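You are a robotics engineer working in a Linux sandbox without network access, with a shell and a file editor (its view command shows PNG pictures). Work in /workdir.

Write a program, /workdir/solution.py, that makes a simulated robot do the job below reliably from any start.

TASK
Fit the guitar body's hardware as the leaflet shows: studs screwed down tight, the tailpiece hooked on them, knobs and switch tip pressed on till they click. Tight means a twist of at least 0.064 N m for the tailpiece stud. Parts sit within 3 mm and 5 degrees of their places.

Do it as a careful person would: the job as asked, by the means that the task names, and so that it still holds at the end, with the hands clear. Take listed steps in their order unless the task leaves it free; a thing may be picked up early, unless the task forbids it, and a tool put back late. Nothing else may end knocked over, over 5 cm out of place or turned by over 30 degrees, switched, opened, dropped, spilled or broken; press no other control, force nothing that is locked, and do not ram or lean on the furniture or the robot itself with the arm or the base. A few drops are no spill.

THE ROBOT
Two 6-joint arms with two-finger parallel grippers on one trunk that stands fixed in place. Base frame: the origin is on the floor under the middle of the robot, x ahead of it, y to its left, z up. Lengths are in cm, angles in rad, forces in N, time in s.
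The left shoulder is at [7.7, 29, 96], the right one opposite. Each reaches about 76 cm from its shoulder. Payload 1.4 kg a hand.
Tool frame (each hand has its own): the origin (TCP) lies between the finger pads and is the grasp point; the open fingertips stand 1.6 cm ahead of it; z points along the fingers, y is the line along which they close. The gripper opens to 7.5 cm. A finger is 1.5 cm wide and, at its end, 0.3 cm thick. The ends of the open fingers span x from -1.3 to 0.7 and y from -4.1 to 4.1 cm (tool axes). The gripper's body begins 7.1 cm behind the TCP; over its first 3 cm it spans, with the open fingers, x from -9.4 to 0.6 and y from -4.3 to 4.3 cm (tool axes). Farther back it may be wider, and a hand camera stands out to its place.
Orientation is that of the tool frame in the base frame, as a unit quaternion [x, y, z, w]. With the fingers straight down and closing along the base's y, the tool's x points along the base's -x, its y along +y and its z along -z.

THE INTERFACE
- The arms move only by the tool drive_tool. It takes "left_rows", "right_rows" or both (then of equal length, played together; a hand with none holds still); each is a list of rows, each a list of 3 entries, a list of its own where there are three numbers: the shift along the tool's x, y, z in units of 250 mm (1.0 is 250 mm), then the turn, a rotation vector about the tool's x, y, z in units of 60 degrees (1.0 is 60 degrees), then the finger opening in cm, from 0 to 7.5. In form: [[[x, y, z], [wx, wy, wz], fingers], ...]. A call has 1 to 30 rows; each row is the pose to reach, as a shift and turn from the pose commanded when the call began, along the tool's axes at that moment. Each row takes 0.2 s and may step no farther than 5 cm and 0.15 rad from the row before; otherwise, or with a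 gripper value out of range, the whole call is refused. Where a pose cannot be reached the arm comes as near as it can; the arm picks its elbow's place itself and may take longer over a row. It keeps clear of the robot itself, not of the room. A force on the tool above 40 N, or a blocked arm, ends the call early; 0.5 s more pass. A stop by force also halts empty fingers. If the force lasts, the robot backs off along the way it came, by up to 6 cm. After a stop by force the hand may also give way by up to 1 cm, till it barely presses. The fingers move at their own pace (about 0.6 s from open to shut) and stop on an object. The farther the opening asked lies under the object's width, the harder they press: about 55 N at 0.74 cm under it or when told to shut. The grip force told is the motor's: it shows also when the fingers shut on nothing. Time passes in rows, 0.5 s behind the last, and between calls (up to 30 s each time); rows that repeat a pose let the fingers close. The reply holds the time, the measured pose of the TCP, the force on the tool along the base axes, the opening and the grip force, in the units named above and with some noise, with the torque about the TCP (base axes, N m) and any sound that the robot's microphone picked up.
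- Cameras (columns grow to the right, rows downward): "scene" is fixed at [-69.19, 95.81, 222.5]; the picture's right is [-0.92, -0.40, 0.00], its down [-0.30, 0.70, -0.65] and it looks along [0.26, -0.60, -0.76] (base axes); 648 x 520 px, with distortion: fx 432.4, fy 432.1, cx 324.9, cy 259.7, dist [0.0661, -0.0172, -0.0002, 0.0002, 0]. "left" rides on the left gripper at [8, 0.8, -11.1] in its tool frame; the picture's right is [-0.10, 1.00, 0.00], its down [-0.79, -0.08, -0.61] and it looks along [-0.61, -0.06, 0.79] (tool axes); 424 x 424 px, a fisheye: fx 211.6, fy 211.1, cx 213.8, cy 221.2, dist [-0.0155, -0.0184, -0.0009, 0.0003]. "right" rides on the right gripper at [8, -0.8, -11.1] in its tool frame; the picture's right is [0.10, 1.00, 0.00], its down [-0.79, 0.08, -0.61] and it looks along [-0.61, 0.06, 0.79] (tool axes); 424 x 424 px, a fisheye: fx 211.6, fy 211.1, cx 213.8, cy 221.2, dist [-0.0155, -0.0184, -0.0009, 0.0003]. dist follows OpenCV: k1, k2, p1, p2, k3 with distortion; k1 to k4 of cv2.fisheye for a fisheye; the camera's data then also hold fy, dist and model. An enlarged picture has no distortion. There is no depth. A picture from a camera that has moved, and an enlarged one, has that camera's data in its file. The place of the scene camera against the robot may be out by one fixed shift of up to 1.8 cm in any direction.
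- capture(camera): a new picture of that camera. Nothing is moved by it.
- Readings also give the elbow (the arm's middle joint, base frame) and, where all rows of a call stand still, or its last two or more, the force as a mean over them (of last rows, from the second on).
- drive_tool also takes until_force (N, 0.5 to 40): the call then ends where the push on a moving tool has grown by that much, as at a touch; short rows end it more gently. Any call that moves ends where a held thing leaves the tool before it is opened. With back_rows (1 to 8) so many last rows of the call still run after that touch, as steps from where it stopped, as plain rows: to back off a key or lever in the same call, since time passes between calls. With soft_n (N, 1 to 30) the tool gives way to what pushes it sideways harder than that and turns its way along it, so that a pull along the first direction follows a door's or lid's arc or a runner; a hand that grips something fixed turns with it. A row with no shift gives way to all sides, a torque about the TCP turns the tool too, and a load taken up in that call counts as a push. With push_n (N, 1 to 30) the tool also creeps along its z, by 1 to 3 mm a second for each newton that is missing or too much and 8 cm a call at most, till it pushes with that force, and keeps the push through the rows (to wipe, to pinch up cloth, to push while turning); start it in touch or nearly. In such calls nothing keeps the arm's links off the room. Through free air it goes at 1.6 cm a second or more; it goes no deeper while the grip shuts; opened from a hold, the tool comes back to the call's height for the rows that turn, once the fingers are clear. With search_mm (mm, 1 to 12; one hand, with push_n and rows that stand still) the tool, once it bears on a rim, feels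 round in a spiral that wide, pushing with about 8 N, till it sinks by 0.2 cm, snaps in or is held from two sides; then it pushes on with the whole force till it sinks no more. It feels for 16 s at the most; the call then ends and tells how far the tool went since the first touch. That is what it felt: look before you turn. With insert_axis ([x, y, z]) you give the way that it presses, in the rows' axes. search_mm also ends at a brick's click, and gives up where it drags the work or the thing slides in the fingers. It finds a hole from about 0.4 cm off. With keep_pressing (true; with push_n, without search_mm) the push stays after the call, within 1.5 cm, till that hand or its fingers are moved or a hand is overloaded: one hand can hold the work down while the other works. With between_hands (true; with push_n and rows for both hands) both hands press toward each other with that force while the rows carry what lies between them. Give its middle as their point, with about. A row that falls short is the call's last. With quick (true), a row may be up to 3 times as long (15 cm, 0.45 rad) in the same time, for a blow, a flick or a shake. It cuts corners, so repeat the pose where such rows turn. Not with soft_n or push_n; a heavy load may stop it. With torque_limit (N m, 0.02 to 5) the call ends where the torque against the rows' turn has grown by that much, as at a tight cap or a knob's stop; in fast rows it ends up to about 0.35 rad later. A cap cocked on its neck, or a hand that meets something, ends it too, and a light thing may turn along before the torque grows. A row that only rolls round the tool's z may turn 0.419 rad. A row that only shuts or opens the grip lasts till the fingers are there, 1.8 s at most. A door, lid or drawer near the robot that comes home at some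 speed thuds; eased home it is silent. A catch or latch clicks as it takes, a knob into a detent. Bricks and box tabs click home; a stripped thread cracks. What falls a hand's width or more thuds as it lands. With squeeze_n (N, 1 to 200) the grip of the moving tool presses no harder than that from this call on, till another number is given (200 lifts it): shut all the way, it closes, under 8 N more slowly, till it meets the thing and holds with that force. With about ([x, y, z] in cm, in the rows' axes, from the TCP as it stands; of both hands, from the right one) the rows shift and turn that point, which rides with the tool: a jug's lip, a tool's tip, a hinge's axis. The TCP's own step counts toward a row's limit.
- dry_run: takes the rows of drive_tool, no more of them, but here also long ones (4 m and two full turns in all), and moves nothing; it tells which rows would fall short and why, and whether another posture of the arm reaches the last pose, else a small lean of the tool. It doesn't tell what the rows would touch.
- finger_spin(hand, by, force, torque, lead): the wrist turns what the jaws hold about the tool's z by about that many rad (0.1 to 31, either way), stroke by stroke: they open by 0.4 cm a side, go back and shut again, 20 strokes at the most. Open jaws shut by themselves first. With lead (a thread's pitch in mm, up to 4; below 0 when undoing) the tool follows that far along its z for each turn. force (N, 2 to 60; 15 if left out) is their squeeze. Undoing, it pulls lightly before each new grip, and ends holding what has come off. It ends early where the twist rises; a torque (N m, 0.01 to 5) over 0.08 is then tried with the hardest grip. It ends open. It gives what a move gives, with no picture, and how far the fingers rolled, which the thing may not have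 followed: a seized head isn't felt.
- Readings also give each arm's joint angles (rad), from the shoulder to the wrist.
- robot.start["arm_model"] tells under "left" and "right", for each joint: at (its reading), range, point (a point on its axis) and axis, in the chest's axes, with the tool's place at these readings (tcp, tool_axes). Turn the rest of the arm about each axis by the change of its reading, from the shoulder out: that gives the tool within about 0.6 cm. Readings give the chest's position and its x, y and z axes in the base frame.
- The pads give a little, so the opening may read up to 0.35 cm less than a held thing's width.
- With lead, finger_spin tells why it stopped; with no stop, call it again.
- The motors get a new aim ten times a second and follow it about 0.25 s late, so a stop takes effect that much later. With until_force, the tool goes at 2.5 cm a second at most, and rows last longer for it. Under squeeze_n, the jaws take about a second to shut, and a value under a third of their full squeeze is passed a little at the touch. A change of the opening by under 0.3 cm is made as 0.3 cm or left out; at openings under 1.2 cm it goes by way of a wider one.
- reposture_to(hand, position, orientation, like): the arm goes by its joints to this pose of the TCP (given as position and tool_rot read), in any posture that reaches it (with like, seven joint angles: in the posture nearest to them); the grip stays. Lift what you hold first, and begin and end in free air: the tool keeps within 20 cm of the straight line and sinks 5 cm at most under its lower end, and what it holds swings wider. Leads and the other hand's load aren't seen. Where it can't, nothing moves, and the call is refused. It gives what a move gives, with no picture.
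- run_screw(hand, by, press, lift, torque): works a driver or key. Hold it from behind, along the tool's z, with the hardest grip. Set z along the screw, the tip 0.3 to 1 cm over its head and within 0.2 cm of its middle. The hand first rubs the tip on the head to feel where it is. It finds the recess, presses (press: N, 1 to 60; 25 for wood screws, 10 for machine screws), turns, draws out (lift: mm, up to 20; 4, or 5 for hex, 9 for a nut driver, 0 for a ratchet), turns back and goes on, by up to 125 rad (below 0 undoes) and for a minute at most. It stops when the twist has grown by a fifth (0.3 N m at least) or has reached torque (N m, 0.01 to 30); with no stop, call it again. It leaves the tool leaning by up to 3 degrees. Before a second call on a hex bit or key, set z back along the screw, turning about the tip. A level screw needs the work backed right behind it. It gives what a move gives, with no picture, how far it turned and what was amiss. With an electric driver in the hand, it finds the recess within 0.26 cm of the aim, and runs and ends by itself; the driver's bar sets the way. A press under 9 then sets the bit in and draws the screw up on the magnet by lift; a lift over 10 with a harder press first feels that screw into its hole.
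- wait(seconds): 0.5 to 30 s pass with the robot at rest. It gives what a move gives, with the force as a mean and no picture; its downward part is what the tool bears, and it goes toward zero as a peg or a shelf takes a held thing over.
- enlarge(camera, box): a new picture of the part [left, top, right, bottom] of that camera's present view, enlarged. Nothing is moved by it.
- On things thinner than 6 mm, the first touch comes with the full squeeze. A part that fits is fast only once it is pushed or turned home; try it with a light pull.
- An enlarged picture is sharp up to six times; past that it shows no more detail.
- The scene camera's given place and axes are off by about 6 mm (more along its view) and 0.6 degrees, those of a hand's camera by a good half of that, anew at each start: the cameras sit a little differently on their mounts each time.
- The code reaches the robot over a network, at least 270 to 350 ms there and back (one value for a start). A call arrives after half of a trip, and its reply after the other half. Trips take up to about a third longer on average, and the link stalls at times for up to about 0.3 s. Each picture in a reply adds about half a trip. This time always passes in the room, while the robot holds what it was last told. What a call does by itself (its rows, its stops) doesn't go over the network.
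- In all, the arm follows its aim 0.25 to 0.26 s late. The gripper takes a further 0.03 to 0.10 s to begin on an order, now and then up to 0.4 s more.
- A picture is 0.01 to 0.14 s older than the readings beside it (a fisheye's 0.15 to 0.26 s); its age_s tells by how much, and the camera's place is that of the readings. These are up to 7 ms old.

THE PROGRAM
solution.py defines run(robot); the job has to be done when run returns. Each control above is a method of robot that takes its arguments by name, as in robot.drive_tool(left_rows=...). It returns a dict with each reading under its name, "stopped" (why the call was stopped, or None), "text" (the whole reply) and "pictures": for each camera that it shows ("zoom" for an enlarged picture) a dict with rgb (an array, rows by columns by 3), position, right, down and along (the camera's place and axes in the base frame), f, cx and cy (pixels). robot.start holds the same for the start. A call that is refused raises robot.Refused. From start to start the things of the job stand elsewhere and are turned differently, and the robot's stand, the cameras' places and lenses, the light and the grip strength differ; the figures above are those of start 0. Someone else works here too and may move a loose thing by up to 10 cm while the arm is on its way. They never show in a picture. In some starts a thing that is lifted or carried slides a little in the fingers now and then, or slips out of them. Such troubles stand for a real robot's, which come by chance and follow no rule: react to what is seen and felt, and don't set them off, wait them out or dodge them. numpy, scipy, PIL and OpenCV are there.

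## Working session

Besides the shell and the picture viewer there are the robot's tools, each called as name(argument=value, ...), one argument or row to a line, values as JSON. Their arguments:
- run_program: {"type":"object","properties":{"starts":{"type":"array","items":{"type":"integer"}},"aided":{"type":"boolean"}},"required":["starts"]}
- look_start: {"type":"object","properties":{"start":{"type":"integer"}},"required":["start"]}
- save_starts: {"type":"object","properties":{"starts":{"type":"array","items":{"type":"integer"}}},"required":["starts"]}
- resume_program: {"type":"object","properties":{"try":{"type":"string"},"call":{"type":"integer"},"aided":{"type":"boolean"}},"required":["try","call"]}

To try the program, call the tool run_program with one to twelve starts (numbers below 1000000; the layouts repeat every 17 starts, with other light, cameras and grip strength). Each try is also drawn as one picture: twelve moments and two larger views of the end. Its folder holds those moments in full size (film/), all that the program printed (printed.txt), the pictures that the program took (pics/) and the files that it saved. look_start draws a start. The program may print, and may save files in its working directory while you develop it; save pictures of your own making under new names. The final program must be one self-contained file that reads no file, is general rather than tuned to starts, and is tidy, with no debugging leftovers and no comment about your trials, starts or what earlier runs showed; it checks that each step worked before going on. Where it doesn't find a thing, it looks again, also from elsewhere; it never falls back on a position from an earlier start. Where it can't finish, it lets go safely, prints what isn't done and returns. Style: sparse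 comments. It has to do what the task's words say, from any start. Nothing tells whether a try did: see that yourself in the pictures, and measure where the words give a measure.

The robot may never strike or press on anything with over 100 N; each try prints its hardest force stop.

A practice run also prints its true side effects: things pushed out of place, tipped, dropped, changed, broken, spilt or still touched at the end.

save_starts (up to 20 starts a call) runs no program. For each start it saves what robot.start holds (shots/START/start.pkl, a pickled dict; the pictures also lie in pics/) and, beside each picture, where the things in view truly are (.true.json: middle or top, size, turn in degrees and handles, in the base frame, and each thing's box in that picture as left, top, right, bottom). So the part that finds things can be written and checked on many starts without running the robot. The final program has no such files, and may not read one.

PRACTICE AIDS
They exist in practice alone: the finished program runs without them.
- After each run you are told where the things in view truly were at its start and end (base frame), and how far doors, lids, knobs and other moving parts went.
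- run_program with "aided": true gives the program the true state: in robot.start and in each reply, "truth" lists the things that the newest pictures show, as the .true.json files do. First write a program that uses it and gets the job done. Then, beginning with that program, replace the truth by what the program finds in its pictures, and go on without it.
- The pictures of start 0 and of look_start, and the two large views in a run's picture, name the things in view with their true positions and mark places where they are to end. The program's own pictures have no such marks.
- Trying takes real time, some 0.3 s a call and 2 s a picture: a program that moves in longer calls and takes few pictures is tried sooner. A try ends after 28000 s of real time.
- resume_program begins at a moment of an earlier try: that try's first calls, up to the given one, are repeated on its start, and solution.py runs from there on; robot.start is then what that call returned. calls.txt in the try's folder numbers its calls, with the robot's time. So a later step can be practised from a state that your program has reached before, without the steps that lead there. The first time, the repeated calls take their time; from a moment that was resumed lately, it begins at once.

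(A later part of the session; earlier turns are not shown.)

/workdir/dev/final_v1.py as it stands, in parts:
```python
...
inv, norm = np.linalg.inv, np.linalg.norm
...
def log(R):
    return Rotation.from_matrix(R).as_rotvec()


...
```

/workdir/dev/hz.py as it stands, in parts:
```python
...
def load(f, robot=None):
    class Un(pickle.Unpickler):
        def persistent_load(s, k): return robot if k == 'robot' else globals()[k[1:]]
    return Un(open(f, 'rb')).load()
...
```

```bash
cd /workdir/runs/071_start109; awk '{printf "%s:%s:%s ", $1,$2,substr($4,1,3)} NR%14==0{print ""}' calls.txt | sed -n '20,34p'; ls pics | grep png | tr '\n' ' ' | cut -c1-1500; cat pics/$(ls pics | grep json | sed -n 100p)
```

```text
267:459.3:dri 268:460.9:dri 269:464.6:dri 270:466.5:dri 271:470.2:dri 272:471.9:dri 273:475.7:dri 274:477.8:dri 275:481.4:dri 276:483.1:dri 277:486.7:dri 278:488.8:dri 279:492.4:dri 280:494.1:dri 
281:497.9:dri 282:499.8:dri 283:503.6:dri 284:505.2:dri 285:509.1:dri 286:511.1:dri 287:514.8:dri 288:516.5:dri 289:520.1:dri 290:522.2:dri 291:525.8:dri 292:527.4:dri 293:531.1:dri 294:532.9:dri 
295:536.6:dri 296:538.2:dri 297:541.9:dri 298:543.9:dri 299:547.6:dri 300:549.2:dri 301:553.1:dri 302:555.1:dri 303:558.8:dri 304:560.5:dri 305:564.4:dri 306:566.5:dri 307:570.2:dri 308:571.8:dri 
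309:575.7:dri 310:577.5:dri 311:581.3:dri 312:583.1:dri 313:586.7:dri 314:588.8:dri 315:592.5:dri 316:594.1:dri 317:596.9:dri 318:598.0:dri 319:599.5:dri 320:600.5:rep 321:605.4:dri 322:605.8:cap 
323:606.5:enl 324:608.6:dri 325:610.3:dri 326:612.0:dri 327:614.1:dri 328:618.0:dri 329:619.6:dri 330:621.6:dri 331:621.9:cap 332:622.4:enl 333:627.8:dri 334:628.1:cap 335:628.6:enl 336:631.6:dri 
337:638.5:dri 338:640.1:dri 339:640.4:cap 340:640.9:enl 341:642.8:dri 342:644.4:dri 343:646.2:dri 344:647.8:dri 345:649.5:dri 346:651.2:dri 347:653.5:dri 348:655.4:dri 349:655.7:enl 350:661.6:dri 
351:662.0:cap 352:662.5:enl 353:664.6:dri 354:666.2:dri 355:667.9:dri 356:669.5:dri 357:669.8:cap 358:670.2:enl 359:672.1:dri 360:673.9:dri 361:675.5:dri 362:677.1:dri 363:678.9:dri 364:680.5:dri 
365:682.1:dri 366:683.8:dri 367:685.4:dri 368:687.0:dri 369:688.8:dri 370:690.4:dri 371:692.3:dri 372:693.9:dri 373:694.2:cap 374:694.7:enl 375:696.6:dri 376:698.6:dri 377:700.3:dri 378:704.2:dri 
379:704.5:cap 380:705.0:enl 381:707.1:dri 382:708.9:dri 383:713.0:dri 384:714.6:dri 385:718.5:dri 386:720.5:dri 387:724.1:dri 388:725.7:dri 389:729.8:dri 390:731.6:dri 391:735.2:dri 392:736.9:dri 
393:741.0:dri 394:742.9:dri 395:746.5:dri 396:748.1:dri 397:752.3:dri 398:754.2:dri 399:757.8:dri 400:759.4:dri 401:763.5:dri 402:765.5:dri 403:769.2:dri 404:770.8:dri 405:774.9:dri 406:776.9:dri 
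407:780.8:dri 408:782.5:dri 409:786.5:dri 410:788.5:dri 411:792.3:dri 412:794.0:dri 413:798.0:dri 414:799.9:dri 415:803.6:dri 416:805.2:dri 417:809.3:dri 418:811.3:dri 419:815.0:dri 420:816.6:dri 
421:820.7:dri 422:822.5:dri 423:826.6:dri 424:828.2:dri 425:832.3:dri 426:834.3:dri 427:837.9:dri 428:839.6:dri 429:843.4:dri 430:845.4:dri 431:849.0:dri 432:850.6:dri 433:852.5:dri 434:852.8:cap 
435:853.3:enl 436:854.7:rep 437:857.6:dri 438:858.0:cap 439:858.4:enl 440:861.6:dri 441:867.5:dri 442:867.8:cap 443:868.4:enl 444:870.2:dri 445:871.9:dri 446:873.7:dri 447:875.3:dri 448:877.0:dri 
449:878.7:dri 450:880.4:dri 451:882.6:dri 452:884.5:dri 453:884.8:enl 454:888.5:dri 455:888.9:cap 456:889.4:enl 457:891.4:dri 458:893.1:dri 459:894.7:dri 460:895.1:cap 461:895.5:enl 462:897.4:dri 
463:899.1:dri 464:900.7:dri 465:902.4:dri 466:904.0:dri 467:905.7:dri 468:907.3:dri 469:908.9:dri 470:910.6:dri 471:912.3:dri 472:913.9:dri 473:915.6:dri 474:917.2:dri 475:918.9:dri 476:920.5:dri 
000_left.png 000_right.png 000_scene.png 005_left.png 008_left.png 009_zoom.png 010_zoom.png 012_left.png 016_left.png 018_left.png 021_left.png 022_zoom.png 023_zoom.png 024_zoom.png 026_zoom.png 029_left.png 030_zoom.png 031_zoom.png 032_zoom.png 033_zoom.png 037_left.png 038_zoom.png 039_zoom.png 040_zoom.png 041_zoom.png 047_right.png 049_right.png 050_zoom.png 051_zoom.png 054_right.png 056_right.png 059_right.png 060_zoom.png 061_zoom.png 062_zoom.png 063_zoom.png 065_zoom.png 069_right.png 070_zoom.png 071_zoom.png 072_zoom.png 073_zoom.png 074_zoom.png 076_zoom.png 079_right.png 082_right.png 083_zoom.png 087_right.png 088_zoom.png 099_zoom.png 101_right.png 102_zoom.png 106_right.png 107_zoom.png 129_right.png 130_zoom.png 133_right.png 134_zoom.png 137_right.png 138_zoom.png 141_right.png 142_zoom.png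 152_zoom.png 155_right.png 156_zoom.png 161_right.png 162_zoom.png 188_right.png 190_zoom.png 193_right.png 194_zoom.png 198_left.png 199_zoom.png 202_left.png 203_zoom.png 213_zoom.png 215_left.png 216_zoom.png 225_left.png 226_zoom.png 230_left.png 231_zoom.png 238_zoom.png 242_left.png 243_zoom.png 247_left.png 248_zoom.png 268_left.png 269_zoom.png 273_left.png 274_zoom.png 297_left.png 298_zoom.png 304_left.png 305_zoom.png 368_left.png 369_zoom.png 377_left.png 378_zoom.png 381_left.png 382_zoom.png 386_left.png 387_zoom.png 396_zoom.png 399_left.png 400_zoom.png 405_left.png 406_zoom.png 421_left.png 422_zoom.png 428_left.png 429_zoom.png 486_left.png 487_zoom.p
{"position": [32.86, 31.69, 86.71], "right": [0.9921, -0.1202, -0.0356], "down": [-0.0536, -0.6634, 0.7464], "along": [-0.1133, -0.7386, -0.6646], "f": 211.6, "cx": 213.8, "cy": 221.2, "fy": 211.1, "dist": [-0.0155, -0.0184, -0.0009, 0.0003], "model": "fisheye", "age_s": 0.22}
```

```bash
cd /workdir; cat > solution.py <<'E'
def run(robot):
    print(robot.start['text'])
    for c in ('left', 'scene'):
        robot.capture(camera=c)
    robot.enlarge(camera='scene', box=[120, 80, 320, 280])
E
```

```text
(no output)
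```

resume_program(
  try="071_start109",
  call=317,
  aided=true,
)

```text
start 109: the program ran to its end; ended at 599 s after 3 calls; force stops 1, the hardest at 40 N; side effects: none; picture: runs/072_start109/film.png
truly, at the start (base frame, cm): soapbar pickup middle [53.7, -20.2, 75.1], turned -81.0 degrees; soapbar pickup middle [64.0, -25.7, 75.1], turned -36.0 degrees; tailpiece middle [56.5, 29.1, 77.0], turned -90.0 degrees; bridge middle [56.5, 34.5, 76.9], turned -90.0 degrees; tailpiece stud middle [31.5, 35.6, 74.6], turned -41.0 degrees; tailpiece stud middle [32.5, 26.4, 74.6], turned 38.0 degrees; control knob middle [42.1, -36.8, 75.8], turned 175.0 degrees; control knob middle [32.6, -26.5, 75.8], turned -108.0 degrees; control knob middle [57.6, -35.4, 74.8], turned 18.0 degrees; switch tip middle [35.4, -16.9, 74.6], turned -149.0 degrees; guitar body middle [49.5, 3.0, 77.3], turned -90.0 degrees; knob board middle [37.4, -30.2, 74.8], turned -99.0 degrees; parts board middle [50.0, 32.0, 75.1], turned -90.0 degrees
truly, at the end (base frame, cm): soapbar pickup middle [49.5, -6.1, 78.3], turned -90.0 degrees; soapbar pickup middle [49.5, 2.6, 78.3], turned -90.0 degrees; tailpiece middle [56.5, 29.1, 77.0], turned -90.0 degrees; bridge middle [56.5, 34.5, 76.9], turned -90.0 degrees; tailpiece stud middle [53.6, 11.8, 78.6], turned 98.0 degrees; tailpiece stud middle [32.5, 26.4, 74.6], turned 38.0 degrees; control knob middle [42.1, -36.8, 75.8], turned 175.0 degrees; control knob middle [32.6, -26.5, 75.8], turned -108.0 degrees; control knob middle [57.6, -35.4, 74.8], turned 18.0 degrees; switch tip middle [35.4, -16.9, 74.6], turned -149.0 degrees; guitar body middle [49.5, 3.0, 77.3], turned -90.0 degrees; parts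 board middle [50.0, 32.0, 75.1], turned -90.0 degrees; leaflet middle [83.3, 9.0, 87.3], turned -93.0 degrees; bass ukulele neck middle [39.0, -64.5, 75.4], turned -90.0 degrees; knob board middle [37.4, -30.2, 74.8], turned -99.0 degrees; purple power plug middle [48.5, 53.5, 74.6], turned -90.0 degrees
t: 596.9
left_position: [53.35, 12.54, 80.55]
left_tool_rot: [-0.066, 0.995, -0.018, 0.075]
left_force: [-8.9, 3.5, -0.9]
left_torque: [0.01, 0.0, 0.03]
left_gripper_width: 2.59
left_grip_force: 0.1
left_joint angles: [0.323, 1.112, 0.0, 0.81, 1.07, 1.595, 0.454]
left_elbow: [30.32, 21.9, 107.69]
right_position: [24.78, -49.88, 98.72]
right_tool_rot: [-0.002, 1.0, -0.004, 0.006]
right_force: [0.1, -0.1, -0.6]
right_torque: [0.0, 0.0, -0.04]
right_gripper_width: 4.35
right_grip_force: 0.0
right_joint angles: [-0.71, 0.112, 0.0, 1.677, 1.337, 1.569, -0.714]
right_elbow: [9.79, -33.18, 122.18]
left joints allow a turn about the tool's z of: [2.443, -1.571]
chest position: [-0.01, -0.01, 96.0]
chest axes: [[1.0, 0.0, 0.0], [0.0, 1.0, 0.0], [0.0, 0.0, 1.0]]
stops so far: 1, the hardest at 40 N
stopped in row 10 (left hand): the force on the tool passed its limit at 40 N (the readings are from after the stop); the commanded pose is now the measured one
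```

```bash
cd /workdir; cp dev/final_v1.py solution.py; ls runs/072_start109/pics; cd runs/072_start109/pics; python3 -c "
import cv2,glob,numpy as np
f=sorted(glob.glob('*.png')); print(f)
ims=[cv2.resize(cv2.imread(x),(560,560)) for x in f if x.endswith(('left.png','zoom.png'))][-2:]
cv2.imwrite('/workdir/dev/m.png',np.hstack(ims))"; cd /workdir/dev; cat > tf.py <<'E'
import pickle,glob,numpy as np
for d in sorted(glob.glob('/workdir/runs/06[24-9]*')):
    st,L=pickle.load(open(d+'/log.pkl','rb')); F=[]
    for i,(n,k,r) in enumerate(L):
        if k.get('quick'):
            s='left' if 'left_rows' in k else 'right'; F.append(np.linalg.norm(r[s+'_force']))
    print(d[-11:],len(F),np.round(np.percentile(F,[50,90,100]),1))
E
python3 tf.py
```

```text
365_left.json
365_left.png
366_scene.json
366_scene.png
367_zoom.json
367_zoom.png
['365_left.png', '366_scene.png', '367_zoom.png']
062_start77 50 [4.8 6.6 8.1]
064_start73 54 [2.9 4.8 5.4]
065_start83 50 [3.2 4.8 7.2]
066_start81 50 [2.2 3.9 5.4]
067_start70 52 [3.5 6.1 7.1]
068_start71 50 [2.9 4.3 5.9]
069_start72 52 [2.7 4.3 5.2]
```

View /workdir/dev/m.png

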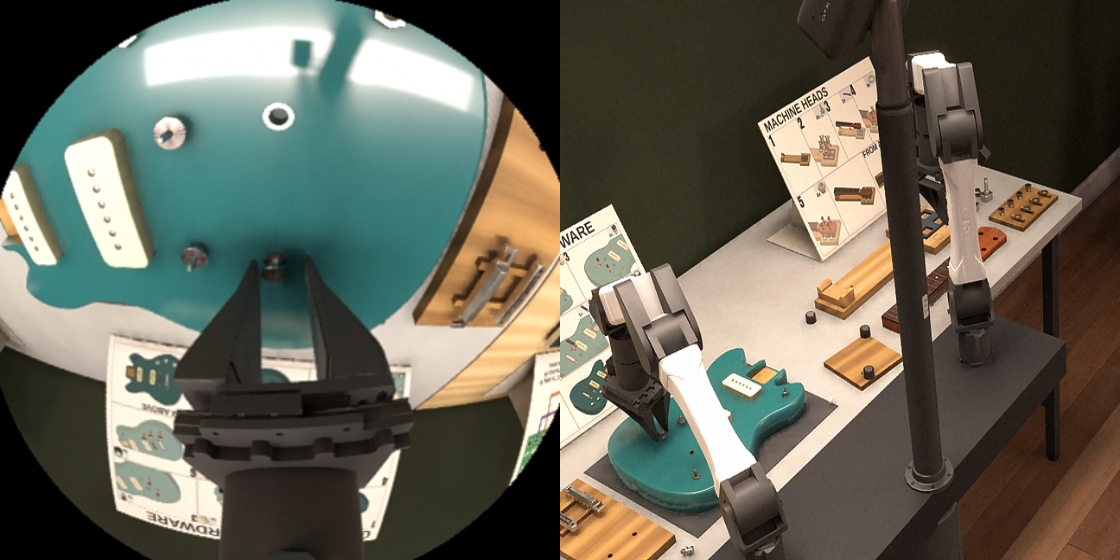

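```bash
cd /workdir; cmp solution.py dev/final_v1.py
```

```text
(no output)
```

run_program(
  starts=[112,113,114],
)

```text
start 112: the program ran to its end; ended at 1627 s after 831 calls; force stops 0; side effects: none; picture: runs/073_start112/film.png
truly, at the start (base frame, cm): soapbar pickup middle [50.1, -12.0, 75.1], turned -92.0 degrees; soapbar pickup middle [31.1, -27.6, 75.1], turned -101.0 degrees; tailpiece middle [46.3, 37.6, 77.0], turned -90.0 degrees; bridge middle [46.3, 42.9, 76.9], turned -90.0 degrees; tailpiece stud middle [22.7, 40.0, 74.6], turned 81.0 degrees; tailpiece stud middle [59.2, 37.4, 74.6], turned -149.0 degrees; control knob middle [58.3, -18.0, 74.8], turned 60.0 degrees; control knob middle [52.1, -19.8, 74.8], turned 102.0 degrees; control knob middle [36.0, -17.3, 75.8], turned -18.0 degrees; switch tip middle [23.1, -18.2, 74.4], turned 131.0 degrees; guitar body middle [39.5, 13.0, 77.3], turned -90.0 degrees; bass ukulele neck middle [29.0, -54.5, 75.4], turned -90.0 degrees; parts board middle [39.8, 40.5, 75.1], turned -90.0 degrees; knob board middle [37.2, -16.0, 74.8], turned -86.0 degrees; leaflet middle [72.8, 7.4, 87.3], turned -90.0 degrees
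truly, at the end (base frame, cm): soapbar pickup middle [39.5, 12.5, 78.3], turned -90.0 degrees; soapbar pickup middle [39.5, 3.8, 78.3], turned -90.0 degrees; tailpiece middle [39.5, 21.9, 79.1], turned -90.0 degrees; bridge middle [39.6, 17.2, 79.7], turned -90.0 degrees; tailpiece stud middle [43.6, 21.8, 78.6], turned 64.0 degrees; tailpiece stud middle [35.4, 21.8, 78.6], turned 99.0 degrees; control knob middle [29.9, 25.8, 79.5], turned 91.0 degrees; control knob middle [28.3, 20.4, 79.5], turned 146.0 degrees; control knob middle [30.3, 15.2, 79.5], turned 70.0 degrees; switch tip middle [30.5, 0.5, 80.1], turned -176.0 degrees; bass ukulele neck middle [29.0, -54.5, 75.4], turned -90.0 degrees; purple power lead middle [28.7, 67.5, 74.3]; parts board middle [39.8, 40.5, 75.1], turned -90.0 degrees; purple power plug middle [38.5, 63.5, 74.6], turned -90.0 degrees; purple power plug middle [38.5, 71.5, 74.6], turned -90.0 degrees; orange patch plug middle [38.6, 78.5, 74.7], turned -90.0 degrees
All the hardware is fitted.

start 113: the program ran to its end; ended at 1547 s after 812 calls; force stops 0; side effects: none; picture: runs/073_start113/film.png
truly, at the start (base frame, cm): soapbar pickup middle [55.5, -17.7, 75.1], turned 6.0 degrees; soapbar pickup middle [37.7, -24.2, 75.1], turned -178.0 degrees; tailpiece middle [41.5, 34.1, 77.0], turned -90.0 degrees; bridge middle [41.5, 39.5, 76.9], turned -90.0 degrees; tailpiece stud middle [50.7, 34.8, 74.6], turned 44.0 degrees; tailpiece stud middle [17.7, 31.2, 74.6], turned 106.0 degrees; control knob middle [24.4, -14.3, 75.8], turned -116.0 degrees; control knob middle [49.8, -16.0, 74.8], turned -32.0 degrees; control knob middle [45.1, -27.0, 74.8], turned -1.0 degrees; switch tip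 middle [24.6, -28.7, 74.4], turned -142.0 degrees; guitar body middle [34.5, 8.0, 77.3], turned -90.0 degrees; knob board middle [26.4, -19.1, 74.8], turned -91.0 degrees; parts board middle [35.0, 37.0, 75.1], turned -90.0 degrees; leaflet middle [68.0, 10.1, 87.3], turned -95.0 degrees
truly, at the end (base frame, cm): soapbar pickup middle [34.5, 7.6, 78.3], turned -90.0 degrees; soapbar pickup middle [34.5, -1.1, 78.3], turned -90.0 degrees; tailpiece middle [34.5, 17.0, 79.1], turned -90.0 degrees; bridge middle [34.5, 12.3, 79.7], turned -90.0 degrees; tailpiece stud middle [38.6, 16.8, 78.6], turned 116.0 degrees; tailpiece stud middle [30.4, 16.9, 78.6], turned -153.0 degrees; control knob middle [25.3, 10.3, 79.5], turned -73.0 degrees; control knob middle [24.9, 20.9, 79.5], turned 31.0 degrees; control knob middle [23.3, 15.5, 79.5], turned 80.0 degrees; switch tip middle [25.5, -4.4, 80.1], turned -87.0 degrees; bass ukulele neck middle [24.0, -59.5, 75.4], turned -90.0 degrees; purple power lead middle [23.7, 62.5, 74.3]; parts board middle [35.0, 37.1, 75.1], turned -91.0 degrees; purple power plug middle [33.5, 66.5, 74.6], turned -90.0 degrees; orange patch plug middle [33.6, 73.5, 74.7], turned -90.0 degrees; knob board middle [27.3, -19.4, 74.8], turned -91.0 degrees
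Trying again: the stud is not under the hand
Trying again: the stud is not under the hand
All the hardware is fitted.

start 114: the program ran to its end; ended at 1752 s after 943 calls; force stops 1, the hardest at 40 N; side effects: none; picture: runs/073_start114/film.png
truly, at the start (base frame, cm): soapbar pickup middle [65.5, -25.5, 75.1], turned 90.0 degrees; soapbar pickup middle [54.8, -30.1, 75.1], turned -91.0 degrees; tailpiece middle [56.5, 29.1, 77.0], turned -90.0 degrees; bridge middle [56.5, 34.5, 76.9], turned -90.0 degrees; tailpiece stud middle [33.4, 30.3, 74.6], turned -94.0 degrees; tailpiece stud middle [49.4, 40.6, 74.6], turned -159.0 degrees; control knob middle [52.1, -23.8, 74.8], turned 74.0 degrees; control knob middle [31.9, -25.4, 75.2], turned 104.0 degrees; control knob middle [38.5, -34.3, 74.8], turned -47.0 degrees; purple power lead middle [38.7, 57.5, 74.3]; bass ukulele neck middle [39.0, -64.5, 75.4], turned -90.0 degrees; purple power plug middle [48.5, 53.5, 74.6], turned -90.0 degrees; parts board middle [50.0, 32.0, 75.1], turned -90.0 degrees; purple power plug middle [48.5, 61.5, 74.6], turned -90.0 degrees; knob board middle [39.5, -24.6, 74.8], turned -86.0 degrees; orange patch plug middle [48.6, 68.5, 74.7], turned -90.0 degrees
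truly, at the end (base frame, cm): soapbar pickup middle [49.5, 2.6, 78.3], turned 91.0 degrees; soapbar pickup middle [49.5, -6.2, 78.3], turned -90.0 degrees; tailpiece middle [49.6, 12.0, 79.1], turned -90.0 degrees; bridge middle [49.6, 7.2, 79.7], turned -90.0 degrees; tailpiece stud middle [53.6, 11.8, 78.6], turned 112.0 degrees; tailpiece stud middle [45.4, 11.8, 78.6], turned 84.0 degrees; control knob middle [39.9, 15.8, 79.5], turned 61.0 degrees; control knob middle [38.3, 10.4, 79.5], turned -140.0 degrees; control knob middle [40.3, 5.2, 79.5], turned -15.0 degrees; switch tip middle [40.5, -9.5, 80.1], turned 122.0 degrees; purple power lead middle [38.7, 57.5, 74.3]; bass ukulele neck middle [39.0, -64.5, 75.4], turned -90.0 degrees; purple power plug middle [48.5, 53.5, 74.6], turned -90.0 degrees; purple power plug middle [48.5, 61.5, 74.6], turned -90.0 degrees; orange patch plug middle [48.6, 68.5, 74.7], turned -90.0 degrees; knob board middle [39.5, -24.6, 74.8], turned -86.0 degrees
Trying again: the fingers missed the switch tip
Trying again: the fingers missed the switch tip
Trying again: the switch tip is gone
All the hardware is fitted.
```

```bash
cd /workdir; cmp solution.py dev/final_v1.py && echo same; wc solution.py; ls
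```

```text
same
  2066  12718 101225 solution.py
dev
pics
runs
shots
solution.py
src
src_old
start0
tab.py
```

run_program(
  starts=[116,103],
)

```text
start 116: the program ran to its end; ended at 1833 s after 989 calls; force stops 0; side effects: none; picture: runs/074_start116/film.png
truly, at the start (base frame, cm): soapbar pickup middle [54.0, -40.8, 75.1], turned 111.0 degrees; soapbar pickup middle [52.7, -31.8, 75.1], turned -56.0 degrees; tailpiece middle [51.5, 24.1, 77.0], turned -90.0 degrees; bridge middle [51.5, 29.5, 76.9], turned -90.0 degrees; tailpiece stud middle [26.4, 32.0, 74.6], turned 119.0 degrees; tailpiece stud middle [43.5, 19.5, 74.6], turned 142.0 degrees; control knob middle [32.5, -42.4, 74.8], turned 25.0 degrees; control knob middle [35.2, -31.2, 75.8], turned -93.0 degrees; control knob middle [62.3, -29.2, 74.8], turned -158.0 degrees; switch tip middle [28.0, -33.4, 74.4], turned -116.0 degrees; knob board middle [38.2, -30.1, 74.8], turned -79.0 degrees; guitar body middle [44.5, -2.0, 77.3], turned -90.0 degrees; parts board middle [45.0, 27.0, 75.1], turned -90.0 degrees
truly, at the end (base frame, cm): soapbar pickup middle [44.6, -2.4, 78.3], turned 90.0 degrees; soapbar pickup middle [44.5, -11.1, 78.3], turned -90.0 degrees; tailpiece middle [44.6, 7.0, 79.1], turned -90.0 degrees; bridge middle [44.5, 2.3, 79.7], turned -90.0 degrees; tailpiece stud middle [48.6, 6.9, 78.6], turned 83.0 degrees; tailpiece stud middle [40.4, 6.9, 78.6], turned 69.0 degrees; control knob middle [35.3, 0.3, 79.5], turned 20.0 degrees; control knob middle [33.3, 5.5, 79.5], turned -98.0 degrees; control knob middle [34.9, 10.9, 79.5], turned -128.0 degrees; switch tip middle [35.5, -14.4, 80.1], turned -74.0 degrees; purple power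 lead middle [33.7, 52.5, 74.3]; bass ukulele neck middle [34.0, -69.5, 75.4], turned -90.0 degrees; purple power plug middle [43.5, 48.5, 74.6], turned -90.0 degrees; purple power plug middle [43.5, 56.5, 74.6], turned -90.0 degrees; orange patch plug middle [43.6, 63.5, 74.7], turned -90.0 degrees; knob board middle [38.2, -30.1, 74.8], turned -79.0 degrees
Trying again: the stud did not go in
All the hardware is fitted.

start 103: the program ran to its end; ended at 3046 s after 1810 calls; force stops 1, the hardest at 40 N; side effects: none; picture: runs/074_start103/film.png
truly, at the start (base frame, cm): soapbar pickup middle [63.1, -24.6, 75.1], turned 21.0 degrees; soapbar pickup middle [50.7, -27.2, 75.1], turned 137.0 degrees; tailpiece middle [41.5, 24.1, 77.0], turned -90.0 degrees; bridge middle [41.5, 29.5, 76.9], turned -90.0 degrees; tailpiece stud middle [26.8, 34.4, 74.6], turned -17.0 degrees; control knob middle [20.1, -29.7, 75.8], turned -39.0 degrees; control knob middle [30.0, -36.2, 75.4], turned 64.0 degrees; control knob middle [41.1, -28.6, 74.8], turned -173.0 degrees; guitar body middle [34.5, -2.0, 77.3], turned -90.0 degrees; knob board middle [23.4, -29.4, 74.8], turned -89.0 degrees; parts board middle [35.0, 27.0, 75.1], turned -90.0 degrees
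truly, at the end (base frame, cm): soapbar pickup middle [34.7, -2.3, 78.3], turned 89.0 degrees; soapbar pickup middle [34.6, -11.2, 78.3], turned 89.0 degrees; tailpiece middle [34.8, 7.0, 79.1], turned -91.0 degrees; bridge middle [34.7, 2.2, 79.7], turned -91.0 degrees; tailpiece stud middle [30.7, 6.9, 78.6], turned -124.0 degrees; tailpiece stud middle [38.9, 6.8, 78.6], turned 67.0 degrees; control knob middle [25.5, 0.4, 79.5], turned -39.0 degrees; control knob middle [23.6, 5.6, 79.5], turned -77.0 degrees; control knob middle [25.3, 11.0, 79.5], turned -80.0 degrees; purple power lead middle [23.7, 52.5, 74.3]; purple power plug middle [33.5, 48.5, 74.6], turned -90.0 degrees; purple power plug middle [33.5, 56.5, 74.6], turned -90.0 degrees; bass ukulele neck middle [24.0, -69.5, 75.4], turned -90.0 degrees; knob board middle [23.4, -29.4, 74.8], turned -89.0 degrees; parts board middle [35.0, 27.0, 75.1], turned -90.0 degrees; pedalboard middle [46.9, 75.0, 78.1], turned -90.0 degrees
Trying again: the stud did not go in
Trying again: the left arm was held up (stopped in row 4 (left hand): the force on the tool passed its limit at 40 N (the readings are from after the stop); the commanded pose is now the measured one)
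Trying again: the stud did not go in
Trying again: the left arm was held up (stopped in row 5 (left hand): the held thing left the tool; the commanded pose is now the measured one)
Trying again: the knob did not go in
Trying again: the knob did not go in
Trying again: the knob is not seen in its place
Trying again: the knob is not seen in its place
Trying again: the knob is not seen in its place
Trying again: the knob is not seen in its place
Trying again: the knob is not seen in its place
Trying again: the knob is not seen in its place
Trying again: the knob is not seen in its place
Trying again: the knob is not seen in its place
Giving up: the knob would not go into its place
Not fitted: knob, switch tip
```

View /workdir/runs/074_start103/film.png

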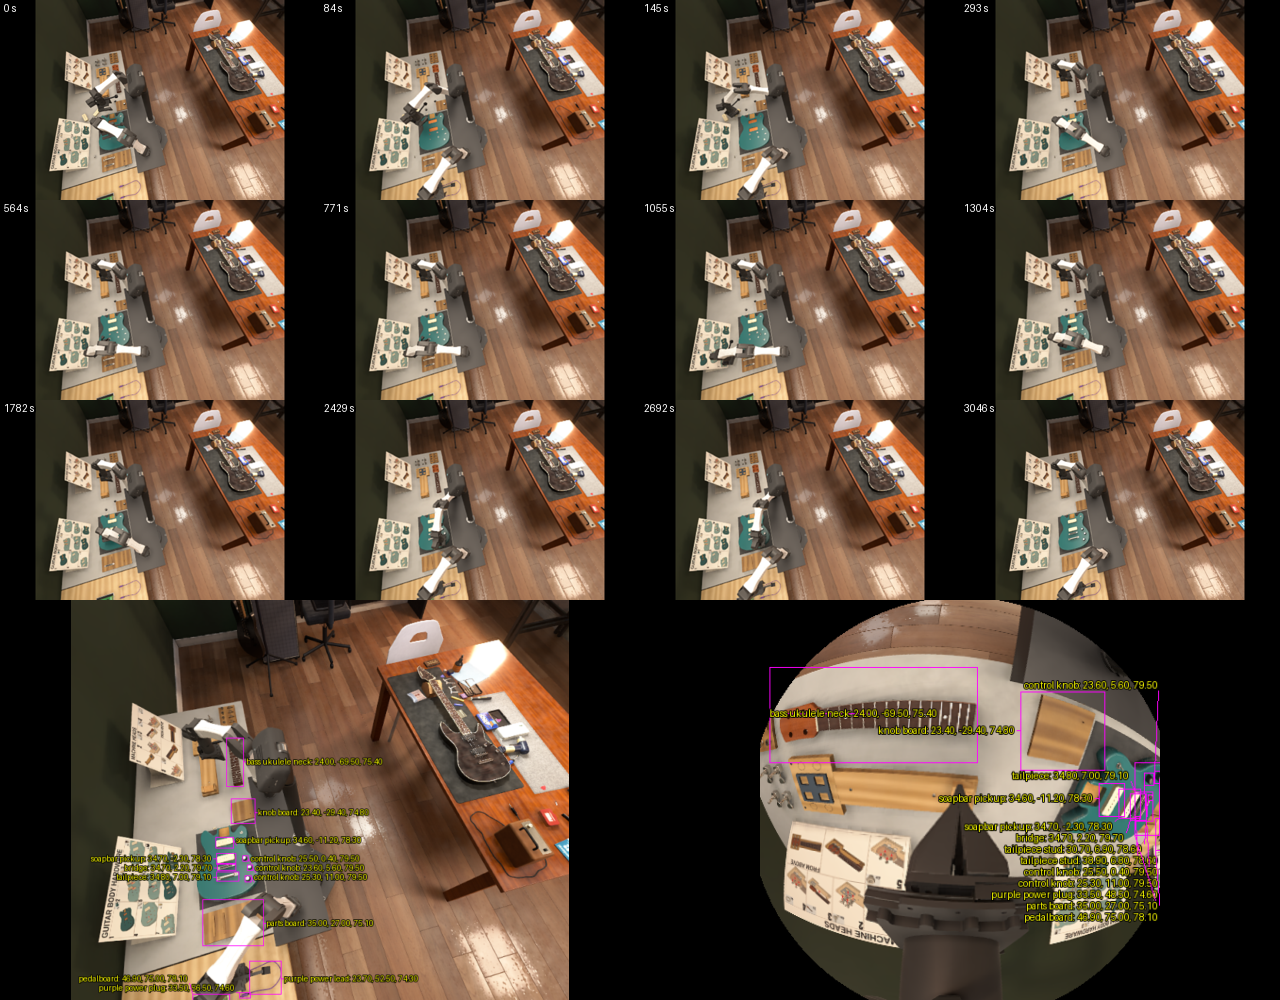

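```bash
cd /workdir/runs/074_start103; ls; cat printed.txt; wc calls.txt; ls pics | wc -l; ls pics | tail -20
```

```text
calls.txt
film
film.png
pics
printed.txt
solution.py
Trying again: the stud did not go in
Trying again: the left arm was held up (stopped in row 4 (left hand): the force on the tool passed its limit at 40 N (the readings are from after the stop); the commanded pose is now the measured one)
Trying again: the stud did not go in
Trying again: the left arm was held up (stopped in row 5 (left hand): the held thing left the tool; the commanded pose is now the measured one)
Trying again: the knob did not go in
Trying again: the knob did not go in
Trying again: the knob is not seen in its place
Trying again: the knob is not seen in its place
Trying again: the knob is not seen in its place
Trying again: the knob is not seen in its place
Trying again: the knob is not seen in its place
Trying again: the knob is not seen in its place
Trying again: the knob is not seen in its place
Trying again: the knob is not seen in its place
Giving up: the knob would not go into its place
Not fitted: knob, switch tip
 1810  7240 42141 calls.txt
888
949_zoom.json
949_zoom.png
958_zoom.json
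958_zoom.png
960_left.json
960_left.png
961_zoom.json
961_zoom.png
964_left.json
964_left.png
965_zoom.json
965_zoom.png
978_left.json
978_left.png
979_zoom.json
979_zoom.png
985_left.json
985_left.png
986_zoom.json
986_zoom.png
```

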